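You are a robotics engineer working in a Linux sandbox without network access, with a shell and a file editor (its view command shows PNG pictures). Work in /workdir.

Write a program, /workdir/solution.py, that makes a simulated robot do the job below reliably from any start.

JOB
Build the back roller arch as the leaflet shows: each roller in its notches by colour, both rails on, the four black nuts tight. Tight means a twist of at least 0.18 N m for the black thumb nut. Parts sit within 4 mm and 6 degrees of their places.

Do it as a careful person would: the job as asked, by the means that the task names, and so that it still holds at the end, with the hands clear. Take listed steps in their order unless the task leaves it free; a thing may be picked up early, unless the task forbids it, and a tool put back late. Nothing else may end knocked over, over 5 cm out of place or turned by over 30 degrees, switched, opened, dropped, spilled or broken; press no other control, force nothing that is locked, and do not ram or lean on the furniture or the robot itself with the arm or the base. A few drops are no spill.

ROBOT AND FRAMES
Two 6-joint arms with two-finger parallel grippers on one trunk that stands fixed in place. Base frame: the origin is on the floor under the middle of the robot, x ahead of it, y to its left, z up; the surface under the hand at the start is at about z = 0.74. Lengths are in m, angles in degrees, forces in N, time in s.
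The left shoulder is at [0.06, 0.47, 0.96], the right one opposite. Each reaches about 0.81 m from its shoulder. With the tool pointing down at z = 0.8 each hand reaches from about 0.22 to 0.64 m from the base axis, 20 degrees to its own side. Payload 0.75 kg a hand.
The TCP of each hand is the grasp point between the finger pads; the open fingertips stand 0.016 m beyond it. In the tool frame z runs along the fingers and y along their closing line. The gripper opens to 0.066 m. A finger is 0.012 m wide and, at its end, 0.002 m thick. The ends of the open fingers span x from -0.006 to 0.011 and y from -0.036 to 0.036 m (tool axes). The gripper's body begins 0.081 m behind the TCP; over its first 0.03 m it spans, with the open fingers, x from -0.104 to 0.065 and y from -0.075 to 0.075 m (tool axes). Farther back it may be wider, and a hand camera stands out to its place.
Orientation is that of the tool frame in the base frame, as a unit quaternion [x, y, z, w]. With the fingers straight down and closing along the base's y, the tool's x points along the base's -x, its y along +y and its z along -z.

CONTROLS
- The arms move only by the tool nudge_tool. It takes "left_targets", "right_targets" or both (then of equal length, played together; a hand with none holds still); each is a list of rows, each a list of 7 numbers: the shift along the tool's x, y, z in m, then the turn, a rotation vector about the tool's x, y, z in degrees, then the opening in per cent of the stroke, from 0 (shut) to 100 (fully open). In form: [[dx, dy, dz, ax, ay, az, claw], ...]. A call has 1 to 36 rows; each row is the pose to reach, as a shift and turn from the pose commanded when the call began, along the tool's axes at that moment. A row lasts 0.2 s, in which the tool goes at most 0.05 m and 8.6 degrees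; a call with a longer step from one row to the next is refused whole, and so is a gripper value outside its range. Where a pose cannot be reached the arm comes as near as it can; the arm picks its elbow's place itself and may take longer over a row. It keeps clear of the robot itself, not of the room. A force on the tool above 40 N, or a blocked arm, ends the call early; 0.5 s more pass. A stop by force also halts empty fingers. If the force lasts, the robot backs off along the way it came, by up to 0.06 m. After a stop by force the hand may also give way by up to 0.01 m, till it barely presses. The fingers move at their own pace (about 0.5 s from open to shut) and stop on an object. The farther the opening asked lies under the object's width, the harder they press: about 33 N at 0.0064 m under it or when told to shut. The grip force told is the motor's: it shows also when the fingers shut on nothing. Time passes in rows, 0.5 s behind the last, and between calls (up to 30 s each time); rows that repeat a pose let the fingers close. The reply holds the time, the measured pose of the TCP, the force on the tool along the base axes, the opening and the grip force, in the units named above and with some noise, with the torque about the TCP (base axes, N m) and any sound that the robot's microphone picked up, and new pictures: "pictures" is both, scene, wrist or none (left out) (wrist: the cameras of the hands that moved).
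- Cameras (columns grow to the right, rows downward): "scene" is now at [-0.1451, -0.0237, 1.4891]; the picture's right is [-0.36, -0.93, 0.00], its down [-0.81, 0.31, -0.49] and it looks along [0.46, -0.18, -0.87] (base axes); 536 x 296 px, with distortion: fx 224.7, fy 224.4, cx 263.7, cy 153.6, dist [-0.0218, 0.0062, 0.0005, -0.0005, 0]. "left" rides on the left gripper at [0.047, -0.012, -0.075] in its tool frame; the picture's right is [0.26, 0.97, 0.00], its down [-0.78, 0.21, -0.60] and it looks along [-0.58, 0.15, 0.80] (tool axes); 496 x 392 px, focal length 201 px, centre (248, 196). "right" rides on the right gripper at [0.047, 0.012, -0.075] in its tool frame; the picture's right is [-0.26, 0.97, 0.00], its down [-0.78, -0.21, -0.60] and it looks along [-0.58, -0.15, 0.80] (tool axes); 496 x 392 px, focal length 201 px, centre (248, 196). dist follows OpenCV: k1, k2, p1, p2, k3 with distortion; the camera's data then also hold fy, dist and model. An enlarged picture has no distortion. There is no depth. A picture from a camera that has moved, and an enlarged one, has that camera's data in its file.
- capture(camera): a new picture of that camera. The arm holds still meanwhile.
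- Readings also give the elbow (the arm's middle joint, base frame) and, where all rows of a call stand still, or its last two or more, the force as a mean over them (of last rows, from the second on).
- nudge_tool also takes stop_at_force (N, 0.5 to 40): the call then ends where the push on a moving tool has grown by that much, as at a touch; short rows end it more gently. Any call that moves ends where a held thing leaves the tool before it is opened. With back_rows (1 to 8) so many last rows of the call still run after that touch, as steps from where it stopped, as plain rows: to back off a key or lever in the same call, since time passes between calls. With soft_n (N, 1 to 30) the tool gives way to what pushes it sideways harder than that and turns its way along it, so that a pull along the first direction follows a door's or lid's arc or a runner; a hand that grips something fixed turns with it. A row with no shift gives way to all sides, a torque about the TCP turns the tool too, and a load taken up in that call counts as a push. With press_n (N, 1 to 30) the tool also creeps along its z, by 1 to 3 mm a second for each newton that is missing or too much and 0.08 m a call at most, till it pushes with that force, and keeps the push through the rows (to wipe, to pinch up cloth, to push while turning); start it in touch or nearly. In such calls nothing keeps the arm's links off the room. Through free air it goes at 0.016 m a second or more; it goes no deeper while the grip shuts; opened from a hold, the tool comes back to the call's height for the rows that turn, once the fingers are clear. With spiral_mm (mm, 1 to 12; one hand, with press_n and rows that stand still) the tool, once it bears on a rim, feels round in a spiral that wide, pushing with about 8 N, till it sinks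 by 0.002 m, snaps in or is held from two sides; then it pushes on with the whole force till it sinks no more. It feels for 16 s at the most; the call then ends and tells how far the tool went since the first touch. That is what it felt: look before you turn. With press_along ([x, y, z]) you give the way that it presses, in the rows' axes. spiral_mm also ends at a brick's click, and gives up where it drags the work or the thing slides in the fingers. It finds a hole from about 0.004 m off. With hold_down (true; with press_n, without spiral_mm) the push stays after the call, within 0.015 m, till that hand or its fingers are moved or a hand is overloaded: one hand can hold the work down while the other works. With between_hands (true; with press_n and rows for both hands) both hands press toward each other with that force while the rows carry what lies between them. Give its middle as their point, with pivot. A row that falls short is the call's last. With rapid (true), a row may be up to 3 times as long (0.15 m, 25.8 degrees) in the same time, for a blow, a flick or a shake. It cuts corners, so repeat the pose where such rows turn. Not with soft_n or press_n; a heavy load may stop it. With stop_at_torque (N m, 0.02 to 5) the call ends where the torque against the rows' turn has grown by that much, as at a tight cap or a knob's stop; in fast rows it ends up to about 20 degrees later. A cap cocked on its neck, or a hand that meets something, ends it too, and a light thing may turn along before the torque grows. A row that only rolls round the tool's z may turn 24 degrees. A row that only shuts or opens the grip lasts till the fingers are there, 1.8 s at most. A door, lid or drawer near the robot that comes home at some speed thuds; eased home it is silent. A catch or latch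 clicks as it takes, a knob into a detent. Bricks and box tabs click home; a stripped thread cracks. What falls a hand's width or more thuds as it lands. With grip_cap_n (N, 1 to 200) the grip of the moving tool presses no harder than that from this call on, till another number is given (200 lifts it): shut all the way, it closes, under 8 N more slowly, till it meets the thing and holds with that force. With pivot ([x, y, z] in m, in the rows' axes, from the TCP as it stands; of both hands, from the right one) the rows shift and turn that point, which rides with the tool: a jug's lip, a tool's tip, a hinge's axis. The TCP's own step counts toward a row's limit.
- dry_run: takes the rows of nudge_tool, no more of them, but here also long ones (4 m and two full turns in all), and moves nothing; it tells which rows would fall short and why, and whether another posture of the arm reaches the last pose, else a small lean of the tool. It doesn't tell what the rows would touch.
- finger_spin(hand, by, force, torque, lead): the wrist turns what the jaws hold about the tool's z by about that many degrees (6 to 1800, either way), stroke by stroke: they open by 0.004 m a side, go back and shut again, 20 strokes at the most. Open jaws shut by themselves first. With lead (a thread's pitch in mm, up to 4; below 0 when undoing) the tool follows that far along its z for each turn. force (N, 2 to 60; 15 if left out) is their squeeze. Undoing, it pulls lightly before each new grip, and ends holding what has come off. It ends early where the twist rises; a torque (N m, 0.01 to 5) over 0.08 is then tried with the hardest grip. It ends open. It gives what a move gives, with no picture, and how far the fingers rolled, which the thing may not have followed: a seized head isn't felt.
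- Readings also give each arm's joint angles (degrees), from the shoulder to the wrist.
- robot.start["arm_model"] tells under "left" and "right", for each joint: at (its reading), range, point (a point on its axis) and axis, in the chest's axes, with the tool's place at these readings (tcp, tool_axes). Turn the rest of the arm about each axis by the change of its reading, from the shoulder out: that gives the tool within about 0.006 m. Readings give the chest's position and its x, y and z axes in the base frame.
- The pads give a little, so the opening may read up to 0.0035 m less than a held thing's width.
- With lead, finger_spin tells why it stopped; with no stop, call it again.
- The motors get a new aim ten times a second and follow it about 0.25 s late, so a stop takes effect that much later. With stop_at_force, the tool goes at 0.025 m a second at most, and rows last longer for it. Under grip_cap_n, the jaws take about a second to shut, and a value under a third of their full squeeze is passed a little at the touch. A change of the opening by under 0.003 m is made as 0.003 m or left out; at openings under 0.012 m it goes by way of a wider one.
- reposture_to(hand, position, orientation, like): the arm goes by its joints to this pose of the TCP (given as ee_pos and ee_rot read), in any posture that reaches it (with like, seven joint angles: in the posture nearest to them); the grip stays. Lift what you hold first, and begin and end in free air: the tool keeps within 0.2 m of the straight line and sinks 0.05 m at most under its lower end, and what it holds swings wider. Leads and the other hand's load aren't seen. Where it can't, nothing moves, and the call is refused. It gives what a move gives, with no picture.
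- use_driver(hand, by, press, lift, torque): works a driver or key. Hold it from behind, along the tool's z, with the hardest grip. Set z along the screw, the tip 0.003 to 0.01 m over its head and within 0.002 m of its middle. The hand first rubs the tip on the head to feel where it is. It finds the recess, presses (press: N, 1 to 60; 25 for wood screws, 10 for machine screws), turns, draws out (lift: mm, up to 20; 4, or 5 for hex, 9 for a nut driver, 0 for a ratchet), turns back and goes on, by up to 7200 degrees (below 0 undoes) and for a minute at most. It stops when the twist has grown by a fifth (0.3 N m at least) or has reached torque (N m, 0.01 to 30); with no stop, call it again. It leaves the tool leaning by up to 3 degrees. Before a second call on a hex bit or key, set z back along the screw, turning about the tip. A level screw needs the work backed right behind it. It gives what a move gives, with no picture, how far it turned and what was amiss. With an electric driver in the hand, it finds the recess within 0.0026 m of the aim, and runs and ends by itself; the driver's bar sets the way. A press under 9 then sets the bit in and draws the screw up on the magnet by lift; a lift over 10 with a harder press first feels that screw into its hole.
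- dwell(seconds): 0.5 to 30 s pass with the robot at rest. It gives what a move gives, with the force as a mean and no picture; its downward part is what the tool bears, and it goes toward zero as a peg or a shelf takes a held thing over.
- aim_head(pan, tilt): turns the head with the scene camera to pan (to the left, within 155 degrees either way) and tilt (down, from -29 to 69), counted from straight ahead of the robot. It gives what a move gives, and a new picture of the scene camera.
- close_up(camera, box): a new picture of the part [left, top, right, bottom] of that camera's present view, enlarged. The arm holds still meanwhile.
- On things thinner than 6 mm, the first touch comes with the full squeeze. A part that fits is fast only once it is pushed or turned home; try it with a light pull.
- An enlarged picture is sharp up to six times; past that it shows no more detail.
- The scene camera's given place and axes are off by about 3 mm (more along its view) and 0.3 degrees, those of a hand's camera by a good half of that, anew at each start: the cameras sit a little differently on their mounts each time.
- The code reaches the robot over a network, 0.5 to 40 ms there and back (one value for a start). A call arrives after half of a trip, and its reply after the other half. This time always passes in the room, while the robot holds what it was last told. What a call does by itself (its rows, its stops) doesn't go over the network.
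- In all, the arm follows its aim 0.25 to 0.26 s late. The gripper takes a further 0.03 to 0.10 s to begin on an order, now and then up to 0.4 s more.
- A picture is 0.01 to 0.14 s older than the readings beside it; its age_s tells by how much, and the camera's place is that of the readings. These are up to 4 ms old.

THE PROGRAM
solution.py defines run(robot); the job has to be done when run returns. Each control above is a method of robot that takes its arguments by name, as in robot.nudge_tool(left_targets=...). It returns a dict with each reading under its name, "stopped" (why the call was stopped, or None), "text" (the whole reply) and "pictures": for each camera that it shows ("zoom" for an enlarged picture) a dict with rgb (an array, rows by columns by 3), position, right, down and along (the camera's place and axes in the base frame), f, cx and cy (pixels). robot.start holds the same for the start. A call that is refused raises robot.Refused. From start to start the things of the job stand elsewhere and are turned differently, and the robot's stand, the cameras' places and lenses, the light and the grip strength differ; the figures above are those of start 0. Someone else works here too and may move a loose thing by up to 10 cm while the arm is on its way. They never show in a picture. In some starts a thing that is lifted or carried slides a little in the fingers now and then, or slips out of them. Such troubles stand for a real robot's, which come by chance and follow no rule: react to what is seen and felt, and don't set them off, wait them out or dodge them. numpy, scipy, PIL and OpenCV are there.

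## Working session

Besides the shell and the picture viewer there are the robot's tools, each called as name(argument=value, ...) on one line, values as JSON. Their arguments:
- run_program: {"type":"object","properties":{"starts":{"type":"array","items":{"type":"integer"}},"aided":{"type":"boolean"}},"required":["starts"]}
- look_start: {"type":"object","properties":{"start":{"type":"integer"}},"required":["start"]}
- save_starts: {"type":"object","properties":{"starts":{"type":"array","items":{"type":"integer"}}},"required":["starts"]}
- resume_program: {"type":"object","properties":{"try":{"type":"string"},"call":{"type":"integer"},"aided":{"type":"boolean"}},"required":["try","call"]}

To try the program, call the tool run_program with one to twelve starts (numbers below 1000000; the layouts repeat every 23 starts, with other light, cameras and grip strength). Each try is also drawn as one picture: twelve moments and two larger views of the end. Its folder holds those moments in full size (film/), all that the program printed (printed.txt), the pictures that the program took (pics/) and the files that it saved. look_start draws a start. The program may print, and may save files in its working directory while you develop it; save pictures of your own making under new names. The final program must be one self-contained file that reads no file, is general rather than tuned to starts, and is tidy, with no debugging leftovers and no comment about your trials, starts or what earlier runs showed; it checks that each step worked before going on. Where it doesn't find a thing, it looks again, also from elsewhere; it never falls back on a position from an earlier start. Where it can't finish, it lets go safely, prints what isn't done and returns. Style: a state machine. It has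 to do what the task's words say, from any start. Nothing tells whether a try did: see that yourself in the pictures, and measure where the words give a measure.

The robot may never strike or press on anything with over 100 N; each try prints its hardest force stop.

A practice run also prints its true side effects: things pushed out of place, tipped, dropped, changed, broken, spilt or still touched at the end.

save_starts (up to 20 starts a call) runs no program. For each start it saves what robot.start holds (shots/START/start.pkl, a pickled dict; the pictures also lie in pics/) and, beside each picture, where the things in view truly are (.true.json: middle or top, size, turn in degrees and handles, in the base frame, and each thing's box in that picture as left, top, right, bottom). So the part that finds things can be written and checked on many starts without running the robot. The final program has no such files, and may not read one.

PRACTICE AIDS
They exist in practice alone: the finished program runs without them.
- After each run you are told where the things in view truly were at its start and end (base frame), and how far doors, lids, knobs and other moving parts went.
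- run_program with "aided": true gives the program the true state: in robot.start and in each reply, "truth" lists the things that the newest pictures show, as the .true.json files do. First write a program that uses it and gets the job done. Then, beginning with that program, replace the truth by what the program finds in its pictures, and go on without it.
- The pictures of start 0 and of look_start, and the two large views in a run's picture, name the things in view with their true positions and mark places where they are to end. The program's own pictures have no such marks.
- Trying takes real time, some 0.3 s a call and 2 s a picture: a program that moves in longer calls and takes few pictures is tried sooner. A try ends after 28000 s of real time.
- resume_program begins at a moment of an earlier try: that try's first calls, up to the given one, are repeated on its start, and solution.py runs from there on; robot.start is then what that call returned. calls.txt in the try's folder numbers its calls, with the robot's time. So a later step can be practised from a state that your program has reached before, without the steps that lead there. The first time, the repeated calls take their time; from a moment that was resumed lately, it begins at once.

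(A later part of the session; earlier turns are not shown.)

```bash
cd /workdir/dev; cat p6_bench.py p7b_relay.py p8_job.py
```

```text
# ---------------------------------------------------------------- the bench: parts, seats and cameras

PLAIN, SURE, GONE = 0.66, 0.5, 0.45  # qualities of a fit
ON_TABLE = {FRAME: spread((4, 4, 0.3), (0.15, 0.1, 2)), RAIL: spread((4, 4, 0.4), (1, 0.1, 2)),
            ROLLER: spread((4, 4, 2.5), (2, 0.3, 6)), NUT: spread((4, 4, 0.3), (0.5, 0.5, 1))}
ASKEW = {RAIL: spread(5, (10, 2, 2)), ROLLER: spread(7, (10, 0.3, 10)), NUT: spread(4, (12, 12, 1))}
STILL = spread((0.2, 0.2, 0), (0, 0, 0.05))
NUDGED = {FRAME: spread((4, 4, 0), (0, 0, 1.5)), RAIL: spread((6, 6, 0), (0, 0, 2)),
          ROLLER: spread((5, 5, 2), (2, 0, 6)), NUT: spread((6, 6, 0), 0)}
IN_SEAT = {RAIL: spread((0.5, 0.5, 0.2), (0.4, 0.05, 0.15)), ROLLER: spread((0.6, 1.2, 0.7), (0.3, 0.1, 0.5)),
           NUT: spread((0.2, 0.2, 0.4), 0.3)}
LEAFLET = ("black", "teal", "beige")  # the pairs of rollers, from the top of the arch outward


Find = namedtuple("Find", "quality place cov")


class Part(Body):
    def __init__(self, belief, name, shape, colour):
        super().__init__(belief, ON_TABLE[shape])
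        self.name, self.shape, self.colour = name, shape, colour
        self.found, self.home = False, None
        self.awkward, self.relays = False, 0
        self.hints = []  # where to look for it, once it is lost

    def lose(self):
        self.put(self.pose, ON_TABLE[self.shape])
        self.found, self.hints = False, [self.pose[:3, 3]] * (self.shape is not FRAME)

    @property
    def loose(self):
        return self.found and self.parent is None


class Seat:
    """A place in the frame for one part. The frame's x points to the robot's left and its y toward the robot."""

    def __init__(self, name, shape, colour, place, cost=0.0):
        self.name, self.shape, self.colour, self.place, self.cost = name, shape, colour, place, cost
        self.part, self.tried, self.done = None, False, False

    def takes(self, part):
        return (part.shape, part.colour) == (self.shape, self.colour)


def stages():
    """The seats, grouped in the leaflet's order."""
    def at(*place):
        return pose(np.array(place) * MM)

    rollers = [[Seat(f"{side} {colour} roller", ROLLER, colour, at(k * u, 0, floor + ROLLER.AXLE))
                for side, k in SIDES.items()] for colour, (u, floor) in zip(LEAFLET, FRAME.NOTCHES)]
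    walls = {"far": -FRAME.STUD[1], "near": FRAME.STUD[1]}
    rails = [Seat(f"{wall} rail", RAIL, "brown", at(0, v, FRAME.FLAT), 8 * (v > 0)) for wall, v in walls.items()]
    nuts = [Seat(f"{wall} {side} nut", NUT, "black", at(k * FRAME.STUD[0], v, FRAME.FLAT + RAIL.THICK))
            for wall, v in walls.items() for side, k in SIDES.items()]
    return rollers + [rails, nuts]


class Bench:
    """Keeps track of the arms and the parts."""

    def __init__(self, robot):
        self.robot, self.belief = robot, Belief()
        self.arms = {side: Arm(self, side) for side in SIDES}
        self.head = Body(self.belief, spread(0.01, 0.001))
        self.scene_camera = Body(self.belief, spread((3, 3, 5), 0.3), parent=self.head)
        self.frame = Part(self.belief, "frame", FRAME, "wood")
        self.rollers = [Part(self.belief, colour + " roller", ROLLER, colour) for colour in 2 * LEAFLET[::-1]]
        self.rails = [Part(self.belief, "rail", RAIL, "brown") for _ in range(2)]
        self.nuts = [Part(self.belief, "nut", NUT, "black") for _ in range(4)]
        self.parts = [self.frame] + self.rollers + self.rails + self.nuts
        self.stages = stages()
        self.seats = sum(self.stages, [])
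        self.failures = Counter()  # how often an arm and a grip have failed with a part or at a seat

    def call(self, control, **arguments):
        reply = getattr(self.robot, control)(**arguments)
        if "left_ee_pos" in reply:
            for arm in self.arms.values():
                arm.read(reply)
        return reply

    def other(self, arm):
        return self.arms["left" if arm.side == "right" else "right"]

    def spares(self, seat):
        """The loose parts that suit a seat."""
        return [part for part in self.parts if part.loose and seat.takes(part)]

    def intrusion(self, points, *ignored):
        """How deep the deepest of these points lies in a known part that no hand holds."""
        return max((part.shape.depths(apply(inv(part.pose), points)).max() for part in self.parts
                    if part.found and part not in ignored and not isinstance(part.parent, Arm)), default=-1)

    def clearance(self, points, *ignored):
        """How near these points come to the table or to a known part."""
        return min(points[:, 2].min() - TABLE_Z, -self.intrusion(points, *ignored))

    def clash(self, tool, opening, *ignored):
        """A cost for how far a hand at this pose would run into things."""
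        depths = (1 * MM - self.clearance(apply(tool, fingers(opening).probes), *ignored),
                  14 * MM - self.clearance(apply(tool, GRIPPER_BODY)))
        return 0.5 * np.maximum(depths, 0).sum() / MM

    def astray(self, part):
        """Whether a loose part lies tilted or on the frame."""
        spots = np.abs(apply(inv(self.frame.pose) @ part.pose, part.shape.spots))[:, :2]
        return tilt_of(part.pose) > 12 * DEG or (spots < (FRAME.LENGTH * MM, FRAME.OUTER * MM)).all(1).any()

    # pictures

    def aim_head(self, pan, tilt=47.0):
        self.overview = self.call("aim_head", pan=float(pan), tilt=float(tilt))["pictures"]["scene"]
        self.head.mean = camera_pose(self.overview)

    def close_up(self, name, camera, picture, point, zoom):
        """An enlarged picture round a point, given a whole picture of that camera."""
        seen = apply(inv(camera.pose), point)
        size = np.array(picture["rgb"].shape[1::-1])
        half = size / 2 / zoom
        middle = np.clip(seen[:2] / seen[2] * picture["f"] + (picture["cx"], picture["cy"]), half, size - half)
        return self.call("close_up", camera=name, box=np.r_[middle - half, middle + half].tolist())["pictures"]["zoom"]

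    def scene_view(self, point, zoom):
        return View(self.close_up("scene", self.scene_camera, self.overview, point, zoom), self.scene_camera)

    def hand_view(self, arm, point=None, zoom=3):
        """A view from a hand: whole, or enlarged round a point."""
        if point is None:
            picture = self.call("capture", camera=arm.side)["pictures"][arm.side]
        else:
            picture = self.close_up(arm.side, arm.camera, self.robot.start["pictures"][arm.side], point, zoom)
        return View(picture, arm.camera, Hand(arm.gap))

    # fitting

    def fit(self, view, part):
        others = [(other.shape, other.pose) for other in self.parts if other.found and other is not part]
        others += [(Hand(arm.gap, whole=True), arm.pose) for arm in self.arms.values() if arm.camera is not view.camera]
        return Fit(view, part.shape, part.colour, *self.belief.expect(view.camera, part),
                   [(shape, inv(place) @ part.pose) for shape, place in others])

    def observe(self, view, part):
        """Learns a part's pose from a view if it fits there. Gives the fit."""
        fit = self.fit(view, part)
        if fit.quality > SURE:
            self.belief.learn(view.camera, part, fit.pose, fit.cov)
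        return fit

    def track(self, views, part, *shifts):
        """Follows a part, with all that is seated in it, taking a larger shift only if it fits clearly better.

        Gives how well it fits, or nan if it is out of sight.
        """
        group = [part] + [other for other in self.parts if other.parent is part and other.found]
        sights = list(itertools.product(views, group))
        before, tried = self.belief.snapshot(), []
        for rank, shift in enumerate(shifts):
            self.belief.restore(before)
            part.loosen(shift)
            fits = [self.observe(*sight) for sight in sights]
            counts = [min(fit.count, 120) for fit in fits]
            if sum(counts) > 25:
                quality = np.average([fit.quality for fit in fits], weights=counts)
                tried.append((quality - 0.04 * rank, quality, self.belief.snapshot()))
                sights = [sights[k] for k in np.argsort(counts)[::-1] if counts[k]]
        _, quality, after = max(tried, key=lambda trial: trial[0], default=(0, np.nan, before))
        self.belief.restore(after if quality > SURE else before)
        return quality

    def look(self, *arms):
        """Takes views from these hands and follows the frame in them."""
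        views = [self.hand_view(arm) for arm in arms]
        self.follow_frame(views)
        return views

    def follow_frame(self, views):
        for seat in self.seats:
            if seat.done:
                seat.part.put(self.frame.pose @ seat.place, IN_SEAT[seat.shape], self.frame)
        return self.track(views, self.frame, STILL, NUDGED[FRAME])

    # finding

    def finds(self, view, part, count, tumbled):
        """Where a missing part fits in a view, the best first."""
        hue = {"beige": "wood"}
        alike = [(other.shape, other.pose) for other in self.parts
                 if other.found and hue.get(other.colour, other.colour) == hue.get(part.colour, part.colour)]
        finds = []
        for place in hunt(view, part.shape, np.where(view.covered(alike), 0.35, view.colour(part.colour)), count, tumbled):
            part.put(place, (ASKEW if tumbled else ON_TABLE)[part.shape])
            fit = self.fit(view, part)
            if fit.quality > SURE and fit.count > 40 and self.vacant(part.shape, view.camera.pose @ fit.pose):
                finds.append(Find(fit.quality, view.camera.pose @ fit.pose, fit.cov))
        return sorted(finds, key=lambda find: -find.quality)

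    def search(self, view):
        """Looks through a view for the missing parts. For those that may have tumbled it only notes hints."""
        finds = {}
        for part in self.parts:
            if part.found or any(self.find_seated(view, seat, part) for seat in self.seats):
                continue
            tumbled = part.home is not None and part is not self.frame
            kind = part.shape, part.colour, tumbled
            if kind not in finds:
                finds[kind] = self.finds(view, part, 14 if part.shape is NUT else 8, tumbled)
            find = next((find for find in finds[kind] if self.vacant(part.shape, find.place)), None)
            if find and tumbled:
                point = find.place[:3, 3]
                part.hints = [hint for hint in part.hints if np.linalg.norm(hint - point) > 0.04] + [point]
            elif find and find.quality > PLAIN:
                part.put(find.place, ON_TABLE[part.shape])
                part.found = self.observe(view, part).quality > SURE
                part.home = part.pose if part.found else None

    def find_seated(self, view, seat, part):
        """Whether a part that was lost at a seat is in it after all."""
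        if seat.part or not seat.tried or not self.frame.found or not seat.takes(part):
            return False
        doubt = spread((0, 0, 3), 0) if seat.shape is NUT else 0
        part.put(self.frame.pose @ seat.place, IN_SEAT[seat.shape] + doubt, self.frame)
        fit = self.fit(view, part)
        if fit.quality > 0.6 and fit.count > 40:
            self.observe(view, part)
            seat.part, seat.done, part.found = part, seat.shape is not NUT, True
        return part.found

    def vacant(self, shape, place):
        """Whether a part could be there without running through a known one."""
        spots = apply(place, shape.spots)
        return not any((part.shape.depths(apply(inv(part.pose), spots)) > 0).mean() > 0.15
                       for part in self.parts if part.found)

    def review(self, view):
        """Confirms the loose parts in a view, forgets those that are gone and looks for the missing ones."""
        if self.frame.found and self.follow_frame([view]) < GONE:
            self.frame.lose()
        for part in self.parts[1:]:
            if part.loose and self.track([view], part, STILL, NUDGED[part.shape]) < GONE:
                part.lose()
        self.search(view)

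    def park(self, arm):
        home = tool_pose((0.24, 0.44 * SIDES[arm.side], 1.05), -0.2 * SIDES[arm.side])
        if apart(arm.pose, home) > 0.05:
            arm.travel(home)

    def look_from_head(self):
        for arm in self.arms.values():
            self.park(arm)
        self.aim_head(0)
        self.review(self.scene_view((0.52, -0.03, TABLE_Z), 2.2))
        middle = self.frame.pose[1, 3] if self.frame.found else 0
        for side in SIDES.values():
            self.review(self.scene_view((0.52, middle + 0.16 * side, TABLE_Z), 3.3))

    def hover(self, point, height):
        """Brings a hand's camera over a point. Gives the arm."""
        options = []
        for arm, aside, pitch in itertools.product(self.arms.values(), (0, -70, 70, -140, 140), (0, 15, 30, 45)):
            tool = tool_pose(point, arm.bearing(point) + aside * DEG, pitch * DEG) @ pose((0.5 * height, 0, -height))
            options.append((4 * arm.strain(tool) + abs(pitch - 20) * DEG + abs(aside) / 200 + self.clash(tool, OPEN)
                            + np.linalg.norm(point - shoulder(arm.side)), arm, tool))
        _, arm, tool = cheapest(options, "place to look from")
        self.park(self.other(arm))
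        arm.claw = OPEN
        arm.travel(tool)
        return arm

    def look_from_above(self, x, y):
        self.review(self.hand_view(self.hover(np.array([x, y, TABLE_Z]), 0.19)))

    def inspect(self, part, point):
        """Looks closely for a lost part at a point, in whatever way it lies, and checks from a second side."""
        def closely():
            self.look(arm)
            return self.hand_view(arm, point, zoom) if zoom else self.hand_view(arm)

        height, zoom = {RAIL: (0.17, None), ROLLER: (0.13, 1.6), NUT: (0.11, 2.4)}[part.shape]
        point = np.r_[point[:2], min(point[2], TABLE_Z + 0.05)]
        arm = self.hover(point, height)
        view = closely()
        if any(self.find_seated(view, seat, part) for seat in self.seats):
            return
        firsts = self.finds(view, part, 14, True)[:5]
        if firsts:
            point = firsts[0].place[:3, 3]
            swings = [pose(point, way) @ pose(-point) @ arm.pose for way in grid((-0.25, 0.25), (-0.25, 0.25), [0])]
            arm.go(min(swings, key=lambda tool: arm.strain(tool) + self.clash(tool, OPEN)), 0.02)
            view, seconds = closely(), []
            for quality, place, cov in firsts:
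                part.put(place, cov + 0.1 * ASKEW[part.shape])
                seconds.append((quality + self.fit(view, part).quality, place, cov))
            _, place, cov = max(seconds, key=lambda second: second[0])
            part.put(place, cov + 0.1 * ASKEW[part.shape])
            part.found = self.observe(view, part).quality > SURE

class Relay(Skill):
    """Moves a part that lies badly to a free place, from where it can be taken as usual."""
    DETOUR = DEAREST = 60

    def rests(self, part):
        """Poses in which the part may be let go, each with a cost."""
        return [(other.home, 0) for other in self.bench.parts if other.shape is part.shape and other.home is not None]

    def spots(self, part):
        """The best few rests that are free, as seats."""
        goals = [self.frame.pose @ seat.place for seat in self.bench.seats if seat.takes(part) and not seat.part]
        return [Seat(part.name, part.shape, part.colour, inv(self.frame.pose) @ place,
                     cost + 20 * min(apart(place, goal) for goal in goals))
                for place, cost in self.rests(part)
                if self.bench.intrusion(apply(place, part.shape.corners), part) < -5 * MM]

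    def placing(self, arm, grip, seat):
        return self.handling(arm, grip, self.frame.pose @ seat.place, grip.release, *self.moved)

    def over_spot(self, height):
        return raised(aligned(self.place @ self.way.placing, self.part, self.place, self.part.shape.AXIS), height)

    def set_down(self):
        self.carry(self.over_spot(0.03))
        self.arm.go(self.over_spot(0.008))
        self.watch()
        self.arm.go(self.over_spot(0), 0.003)
        self.let_go()
        self.part.put(self.place, ON_TABLE[self.part.shape] + NUDGED[self.part.shape])
        if tilt_of(self.place) > 5 * DEG:
            self.part.lose()
        self.withdraw()

    def work(self, part):
        self.moved, part.relays = [part], part.relays + 1
        self.pick(self.plan([part], self.spots(part)).taking)
        self.lift(0.035)
        self.set_down()


class RollerRelay(Relay):
    GRIPS = [Grip(backed(tool_pose((0, 0, 0), np.pi / 2, pitch), -0.004), abs(pitch), *RollerFit.GRIPS[0][2:])
             for pitch in np.arange(-20, 21, 10) * DEG]
    GRIPS += [Grip(tool_pose((0, k * ROLLER.BALL_AT * MM, 0), np.pi / 2, pitch), 2, *RollerFit.GRIPS[-1][2:])
              for k in (1, -1) for pitch in np.arange(-30, 41, 10) * DEG]
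    GUISES = RollerFit.GUISES


class RailRelay(Relay):
    GRIPS = [Grip(tool_pose(np.array([u, 0, arc(u) + 5.5]) * MM, np.pi, pitch), abs(u) / 146, *RailFit.GRIPS[0][2:])
             for u in (-146, -73, 0, 73, 146) for pitch in np.arange(-20, 41, 10) * DEG]
    GUISES = RailFit.GUISES


class NutRelay(Relay):
    """Also rights a nut, in two goes if it lies upside down: first on its rim, then on its foot."""
    GRIPS = NutFit.GRIPS + [Grip(backed(tool_pose((0, 0, 0.008), 0, pitch), 0.002), 1, *NutFit.GRIPS[0][2:])
                            for pitch in np.r_[-175:0:10, 45:180:10] * DEG]
    GUISES = SPINS

    def rests(self, part):
        """On the bare table where the rails lay."""
        points = sorted((apply(rail.home, (u, 0, 0)) for rail in self.bench.rails for u in np.arange(-0.12, 0.17, 0.04)),
                        key=lambda point: np.linalg.norm(point - part.pose[:3, 3]))[:8]
        turns = [(np.eye(3), 0)]
        if tilt_of(part.pose) > 60 * DEG:
            points = points[::2]
            turns += [(rot((0, 0, yaw)) @ rot((0, tilt * DEG, 0)), cost) for yaw in np.arange(0, 360, 45) * DEG
                      for tilt, cost in ((25, 3), (90, 12), (100, 13))]
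        places = [(pose(point, turn), cost) for point in points for turn, cost in turns]
        return [(raised(place, TABLE_Z - apply(place, NUT.corners)[:, 2].min()), cost) for place, cost in places]


# ---------------------------------------------------------------- the job

class Job:
    """A state machine: each state does its work and gives the next state."""
    FITS = {ROLLER: RollerFit, RAIL: RailFit, NUT: NutFit}
    RELAYS = {ROLLER: RollerRelay, RAIL: RailRelay, NUT: NutRelay}
    PATIENCE = 9  # troubles and detours since a seat was last filled

    def __init__(self, robot):
        self.robot, self.bench = robot, Bench(robot)
        self.skill, self.setbacks, self.most_done = None, 0, 0
        self.shifts = self.draws = 0

    def run(self):
        state = self.survey
        while state:
            try:
                state = state()
            except (Trouble, self.robot.Refused) as trouble:
                print("Trouble:", trouble)
                self.setbacks += 1
                state = self.recover if self.setbacks < self.PATIENCE + 3 else self.report

    def open_seats(self):
        """The unfinished seats of the first unfinished stage."""
        return next(filter(None, ([seat for seat in stage if not seat.done] for stage in self.bench.stages)), [])

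    def lacking(self):
        """Whether something is still to be found for the next step."""
        seats = [seat for seat in self.open_seats() if not seat.part]
        return not self.bench.frame.found or bool(seats) and len(self.bench.spares(seats[0])) < len(seats)

    def strays(self):
        return [part for part in self.bench.parts[1:] if part.loose and (part.awkward or self.bench.astray(part))]

    def survey(self):
        self.bench.look_from_head()
        return self.search

    def search(self):
        """Follows up the hints, and looks over the table with the hands while something is lacking."""
        bench = self.bench
        middle = bench.frame.pose[1, 3] if bench.frame.found else 0
        spots = [(x, middle + aside) for aside in (-0.25, 0, 0.25) for x in (0.42, 0.64)]
        while True:
            for part in bench.parts:
                while part.hints and not part.found:
                    bench.inspect(part, part.hints.pop())
            if not spots or not self.lacking():
                break
            bench.look_from_above(*spots.pop())
        if not bench.frame.found:
            raise Trouble("the frame is not to be seen")
        return self.decide

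    def decide(self):
        bench, seats = self.bench, self.open_seats()
        done = sum(seat.done for seat in bench.seats)
        if done > self.most_done:
            self.most_done, self.setbacks = done, 0
        if not seats or self.setbacks >= self.PATIENCE:
            return self.finish
        if self.strays():
            return self.relay
        if not done and self.shifts < 3 and FrameShift(bench).best_place() is not None:
            return self.shift_frame
        if seats[0].shape is RAIL and self.draws < 4 and max(map(EndDraw(bench).wanted, bench.arms.values())) > 0.012:
            return self.draw_end
        return self.assemble

    def relay(self):
        part = self.strays()[0]
        self.skill = self.RELAYS[part.shape](self.bench)
        self.skill.work(part)
        self.setbacks += 1
        return self.decide if part.found else self.survey

    def shift_frame(self):
        self.shifts += 1
        self.skill = FrameShift(self.bench)
        self.skill.work()
        return self.decide

    def draw_end(self):
        self.draws += 1
        self.skill = EndDraw(self.bench)
        self.skill.work()
        return self.decide

    def assemble(self):
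        seats = self.open_seats()
        self.skill = self.FITS[seats[0].shape](self.bench)
        self.skill.work(seats)
        return self.survey if self.lacking() or seats[0].shape not in [seat.shape for seat in self.open_seats()] else self.decide

    def recover(self):
        if self.skill:
            self.skill.abandon()
        for arm in self.bench.arms.values():
            for part in self.bench.parts:
                if part.parent is arm:
                    part.lose()
            if arm.claw == 0:
                arm.set_claw(arm.gap + 0.012)
                arm.go(backed(arm.pose, 0.02))
        return self.survey if self.setbacks < self.PATIENCE else self.finish

    def finish(self):
        for arm in self.bench.arms.values():
            self.bench.park(arm)
        return self.report

    def report(self):
        undone = [seat.name for seat in self.bench.seats if not seat.done]
        print("Not done: " + ", ".join(undone) if undone else "The arch is built.")


def run(robot):
    Job(robot).run()
```

```bash
cd /workdir/dev; sed -n 1,300p p7_skills.py
```

```text
# ---------------------------------------------------------------- handling

PITCHES = np.arange(0, 41, 5) * DEG
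HALF_TURN = pose(turn=(0, 0, np.pi))
SPINS = [pose(turn=(0, 0, turn)) for turn in np.arange(0, 360, 15) * DEG]

# The tool's pose in a part's axes, a cost, the part's width there, and the openings to come and to leave with.
Grip = namedtuple("Grip", "tool cost width opening release")
# An arm and a grip, with the tool's poses in the axes of the part as it lies and of the seat.
Way = namedtuple("Way", "cost arm grip part taking seat placing")


def effort(arm, *tools):
    """What it costs an arm to work at these poses."""
    return 4 * arm.strain(*tools, *(raised(tool, 0.05) for tool in tools))


def aligned(tool, held, place, axis):
    """The pose next to this one at which the held part has its origin and one axis as the place has them."""
    has, wanted = (tool @ held.mean)[:3, axis], place[:3, axis]
    tool = pose(turn=np.cross(has, wanted) * np.sign(has @ wanted)) @ tool
    return shifted(tool, place[:3, 3] - (tool @ held.mean)[:3, 3])


class Skill:
    """What the steps share: choosing a way, picking a part up, following it in the fingers and letting it go."""
    GRIPS, GUISES = [], []  # the guises are the turns after which the part looks the same
    DETOUR, DEAREST = 6, 25

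    def __init__(self, bench):
        self.bench, self.frame = bench, bench.frame
        self.way = self.arm = self.grip = self.part = self.seat = self.taken_at = None

    @property
    def place(self):
        return self.frame.pose @ self.seat.place

    def handling(self, arm, grip, place, opening, *ignored):
        """The cost of the easiest way to hold a part at this place, and the tool's pose in the place's axes."""
        options = []
        for guise in self.GUISES:
            tool = place @ guise @ grip.tool
            lean, aside = np.pi - tilt_of(tool), wrap(yaw_of(tool @ pose(turn=DOWN)) - arm.bearing(place[:3, 3]))
            if lean < 60 * DEG:
                options.append((effort(arm, tool) + 1.5 * lean + 0.3 * aside ** 2, guise @ grip.tool))
        best = np.inf, None
        for cost, tool in sorted(options, key=lambda option: option[0]):
            if cost < best[0]:
                best = min(best, (cost + self.bench.clash(place @ tool, opening, *ignored), tool), key=lambda way: way[0])
        return best

    def placing(self, arm, grip, seat):
        return self.handling(arm, grip, self.frame.pose @ seat.place, grip.release)

    def ways(self, parts, seats):
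        """All ways that cost little more than the seat would from the best place to take the part."""
        ways, floors, failures = [], {}, self.bench.failures
        for arm, grip in itertools.product(self.bench.arms.values(), self.GRIPS):
            takings = [self.handling(arm, grip, part.pose, grip.opening, part) for part in parts]
            for seat in seats:
                cost, placing = self.placing(arm, grip, seat)
                cost += grip.cost + seat.cost + failures[seat.name, arm, id(grip)]
                floors[seat] = min(floors.get(seat, np.inf), cost)
                ways += [Way(cost + more + failures[part, arm, id(grip)] + 4 * apart(part.pose, self.frame.pose @ seat.place),
                             arm, grip, part, taking, seat, placing) for part, (more, taking) in zip(parts, takings)]
        return [way for way in ways if way.cost < floors[way.seat] + self.DETOUR + 10 * way.part.relays]

    def plan(self, parts, seats):
        """Pairs the parts with the seats and gives the way for the easiest pair."""
        best = {}
        for way in sorted(self.ways(parts, seats), key=lambda way: way.cost):
            if way.cost < self.DEAREST:
                best.setdefault((parts.index(way.part), seats.index(way.seat)), way)
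        costs = np.full((len(parts), len(seats)), 100.0)
        for pair, way in best.items():
            costs[pair] = way.cost
        paired = [best[pair] for pair in zip(*linear_sum_assignment(costs)) if pair in best]
        for part in parts:
            part.awkward = not paired
        self.way = way = cheapest(paired, "next place")
        self.arm, self.grip, self.part, self.seat = way.arm, way.grip, way.part, way.seat
        return way

    def sight(self):
        """Makes sure that the part still lies where the hand is heading."""
        views = self.bench.look(self.arm)
        if not self.bench.track(views, self.part, STILL, NUDGED[self.part.shape]) > SURE:
            self.lose("is not where it was")

    def grasp(self, taking):
        """Shuts the fingers on the part with the tool at this pose in the part's axes."""
        arm, part = self.arm, self.part
        self.bench.park(self.bench.other(arm))
        arm.claw, near = self.grip.opening, backed(taking, 0.035)
        arm.travel(raised(part.pose @ near, 0.05))
        self.sight()
        arm.go(part.pose @ near)
        self.sight()
        arm.settle(part.pose @ near, 1 * MM)
        arm.go(part.pose @ taking)
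        self.sight()
        arm.settle(part.pose @ taking, 1.5 * MM, 3)
        arm.set_claw(0, 4)
        self.check_grip()

    def pick(self, taking):
        arm, part = self.arm, self.part
        self.grasp(taking)
        self.taken_at, pads = arm.pose, arm.pose @ PINCH
        between = inv(pads) @ part.pose
        between[1, 3] -= (between @ taking @ PINCH)[1, 3]
        part.put(pads @ between, spread((2, 0.25, 2), (1.5, 3, 1.5), inv(between)), arm)

    def holds(self):
        least, most = self.grip.width
        return least < self.arm.gap < most

    def check_grip(self):
        if not self.holds():
            self.lose("is not between the fingers")

    def lose(self, how):
        self.part.lose()
        raise Trouble(f"the {self.part.name} {how}")

    def follow_held(self, views):
        """Follows the part as it may have slid between the pads."""
        self.check_grip()
        pads = inv(self.part.mean) @ PINCH
        slides = [spread((s, 0.05 * s, s), (0.3 * s, s, 0.3 * s), pads) for s in (0.2, 2.5, 8)]
        if self.bench.track(views, self.part, *slides) < SURE:
            raise Trouble(f"the {self.part.name} has swung round in the fingers")

    def watch(self):
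        self.follow_held(self.bench.look(self.arm))

    def lift(self, height):
        self.arm.go(raised(self.arm.pose, height))
        self.watch()

    def carry(self, *stops):
        """Takes the held part by these poses to the last one, no higher than the things on the way need."""
        arm, shape = self.arm, self.part.shape
        load = np.vstack([apply(self.part.mean, np.vstack([shape.corners, shape.spots])), fingers(OPEN / 2).probes[::7]])
        for z in np.arange(max(arm.pose[2, 3], stops[-1][2, 3]), CLEAR_Z + 0.05, 0.01).tolist() + [CLEAR_Z + 0.05]:
            way = [arm.above(tool, z) for tool in (arm.pose, *stops)]
            tools = [blend(a, b, share) for a, b in zip(way, way[1:]) for share in np.linspace(0, 1, 25)]
            if self.bench.clearance(np.vstack([apply(tool, load) for tool in tools]), self.part) > 0.014:
                break
        arm.go_by(way + [stops[-1]], 0.02)
        self.watch()

    def let_go(self):
        self.arm.go(self.arm.pose)
        self.arm.set_claw(self.grip.release, 3)
        self.taken_at = None
        self.frame.loosen(spread((0.6, 0.6, 0), (0, 0, 0.2)))

    def withdraw(self):
        back = backed(self.arm.pose, 0.03)
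        self.arm.go_by([back, raised(back, 0.02)], 0.009)

    def leave_seated(self):
        self.part.put(self.place, IN_SEAT[self.part.shape], self.frame)
        self.seat.part, self.seat.done = self.part, True

    def abandon(self):
        """Notes that this way has failed, and puts what is still in the hand back where it was taken."""
        if self.way:
            self.bench.failures.update((what, self.arm, id(self.grip)) for what in (self.part, self.seat.name))
        back, self.taken_at = self.taken_at, None
        if back is not None and self.part.parent is self.arm and self.holds():
            self.arm.travel(raised(back, 0.03), 0.02)
            self.arm.go(back, 0.005)


class FrameShift(Skill):
    """Slides the empty frame by its near wall to where both arms reach its studs well."""

    def best_place(self):
        bench, now = self.bench, self.frame.pose
        rest = grid((-32, 0, 32), (-62, 62), [0]) * MM
        things = [(apply(part.pose, rest if part.shape is ROLLER else part.shape.spots),
                   0.007 if part.shape is ROLLER else 0.026) for part in bench.parts[1:] if part.found]
        points = np.concatenate([some[:, 0] + 1j * some[:, 1] for some, _ in things])
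        firsts = np.cumsum([0] + [len(some) for some, _ in things[:-1]])
        steps = grid(np.arange(-0.14, 0.001, 0.004), np.arange(-0.06, 0.061, 0.006), np.arange(-22, 23, 2) * DEG)

        def placed(share):
            moved = steps * share + (now[0, 3], now[1, 3], yaw_of(now))
            return moved[:, :1] + 1j * moved[:, 1:2], np.exp(1j * moved[:, 2:])

        def clearance(middle, way):
            local = (points - middle) / way
            return np.minimum.reduceat(np.hypot(np.maximum(np.abs(local.real) - FRAME.LENGTH * MM, 0),
                                                np.maximum(np.abs(local.imag) - FRAME.OUTER * MM, 0)), firsts, axis=1)

        least = np.minimum([margin for _, margin in things], clearance(*placed(0))[0] - 0.002)
        free = np.all([(clearance(*placed(share)) >= least).all(1) for share in (0.25, 0.5, 0.75, 1)], axis=0)
        middle, way = placed(1)
        far_studs = middle + way * (np.array([1, -1]) * FRAME.STUD[0] - 1j * FRAME.STUD[1]) * MM
        reaches = np.abs(far_studs - [complex(*shoulder(side)[:2]) for side in SIDES])
        moves = np.linalg.norm(steps * (1, 1, 0.18), axis=1)
        costs = np.maximum(reaches, 0.57).max(1) + 0.3 * reaches.mean(1) + 0.1 * moves + 0.1 * np.abs(way.real[:, 0])
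        best = np.argmin(np.where(free, costs, np.inf))
        if costs[best] < costs[np.argmin(moves)] - 0.008:
            return flat(middle[best, 0].real, middle[best, 0].imag, np.angle(way[best, 0]))
        return None

    def work(self):
        goal, self.part = self.best_place(), self.frame
        if goal is None:
            return
        options = []
        for arm, u, pitch in itertools.product(self.bench.arms.values(), (0, 48, 96), PITCHES):
            point = np.array([u * SIDES[arm.side], FRAME.STUD[1], FRAME.FLAT + arc(u) - 8]) * MM
            tool = tool_pose(point, np.pi * (arm.side == "left"), pitch)
            options.append((effort(arm, self.frame.pose @ tool, goal @ tool) + 2 * pitch + u / 96, arm, tool))
        cost, self.arm, tool = cheapest(options, "frame")
        self.grip = Grip(tool, cost, (0.0127, 0.0187), 0.034, 0.024)
        self.pick(tool)
        try:
            self.arm.go(goal @ inv(self.frame.mean), 0.008)
            self.follow_held([self.bench.hand_view(self.arm)])
            self.arm.go(goal @ inv(self.frame.mean), 0.004)
            self.let_go()
        finally:
            now = self.frame.pose
            self.frame.put(flat(now[0, 3], now[1, 3], yaw_of(now)), ON_TABLE[FRAME])
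        self.withdraw()
        self.sight()


class EndDraw(Skill):
    """Draws an end of the loaded frame nearer by its near stud, for the work at its far stud."""
    GRIPS = [Grip(tool_pose((0, 0, 0), 0, pitch), 0, (0.0015, 0.009), 0.02, 0.02) for pitch in PITCHES]
    GUISES = SPINS
    EASY_REACH = 0.59
    LIMIT = 0.042  # from the stud to where the rollers lay; the empty rest has then given way by 0.016

    def stud(self, arm, v):
        return pose(np.array([SIDES[arm.side] * FRAME.STUD[0], v * FRAME.STUD[1], FRAME.STUD_TOP - 6]) * MM)

    def wanted(self, arm):
        """How far this arm's end is to come."""
        far, near = (self.frame.pose @ self.stud(arm, v) for v in (-1, 1))
        excess = np.linalg.norm((far[:3, 3] - shoulder(arm.side))[:2]) - self.EASY_REACH
        homes = sorted((part.home for part in self.bench.rollers), key=lambda home: apart(home, near))
        room = near[0, 3] - np.median([home[0, 3] for home in homes[:3]]) - self.LIMIT
        return min(1.3 * excess, room, 0.06)

    def work(self):
        self.arm = arm = max(self.bench.arms.values(), key=self.wanted)
        stud, self.part = self.stud(arm, 1), self.frame
        _, tool, self.grip = cheapest([(*self.handling(arm, grip, self.frame.pose @ stud, grip.opening), grip)
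                                       for grip in self.GRIPS], "near stud")
        self.grasp(stud @ tool)
        start, other_end = arm.pose, apply(self.frame.pose, (-stud[0, 3], 0, 0))
        arm.go(shifted(start, self.wanted(arm) * self.frame.pose[:3, 1]), 0.003)
        self.let_go()
        way = (arm.pose - start)[:3, 3] @ self.frame.pose[:3, 1]
        self.frame.mean = turned(self.frame.pose, other_end, way / (2 * stud[0, 3]))
        self.frame.loosen(NUDGED[FRAME])
        self.withdraw()
        self.sight()


class RollerFit(Skill):
    """Carries a roller by its waist, or else by a ball, and lowers its axle into a pair of notches."""
    GRIPS = [Grip(backed(tool_pose((0, 0, 0), np.pi / 2, pitch), -0.004), abs(pitch - 5 * DEG), (0.018, 0.032),
                  0.040, 0.037) for pitch in PITCHES[:4]]
    GRIPS += [Grip(tool_pose((0, -ROLLER.BALL_AT * MM, 0), np.pi / 2, pitch), 4, (0.038, 0.046), 0.053, 0.048)
              for pitch in PITCHES[1::2]]
    GUISES = [end @ pose(turn=(0, roll, 0)) for end in (pose(), HALF_TURN) for roll in np.arange(-42, 43, 7) * DEG]

    def over_seat(self, height):
        return raised(aligned(self.place @ self.way.placing, self.part, self.place, 1), height)

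    def reconsider(self):
        """Chooses the hand's lean at the seat anew for the way the roller has come to sit in the fingers."""
        tool = self.grip.tool @ inv(self.place @ self.way.placing) @ self.over_seat(0)
        _, placing = cheapest([self.placing(self.arm, self.grip._replace(tool=tool), self.seat)], self.seat.name)
        self.way = self.way._replace(placing=placing)

    def axle_misses(self):
        """How far the axle is from its seat in each notch (frame axes)."""
        now = inv(self.place) @ self.part.pose
        ends = np.outer((1, -1), (0, FRAME.STUD[1] * MM, 0))
        return apply(now, ends * np.sign(now[1, 1])) - ends

    def lower(self):
        """Gives whether the axle went down into both notches."""
        for _ in range(3):
            self.arm.go(self.over_seat(0.019), 0.008)
            self.arm.settle(self.over_seat(0.019), 1 * MM)
            self.watch()
            if np.abs(self.axle_misses()[:, :2]).max() < 1.8 * MM:
                break
        self.seat.tried = True
        for height in (0.005, 0.006, 0.008):
```

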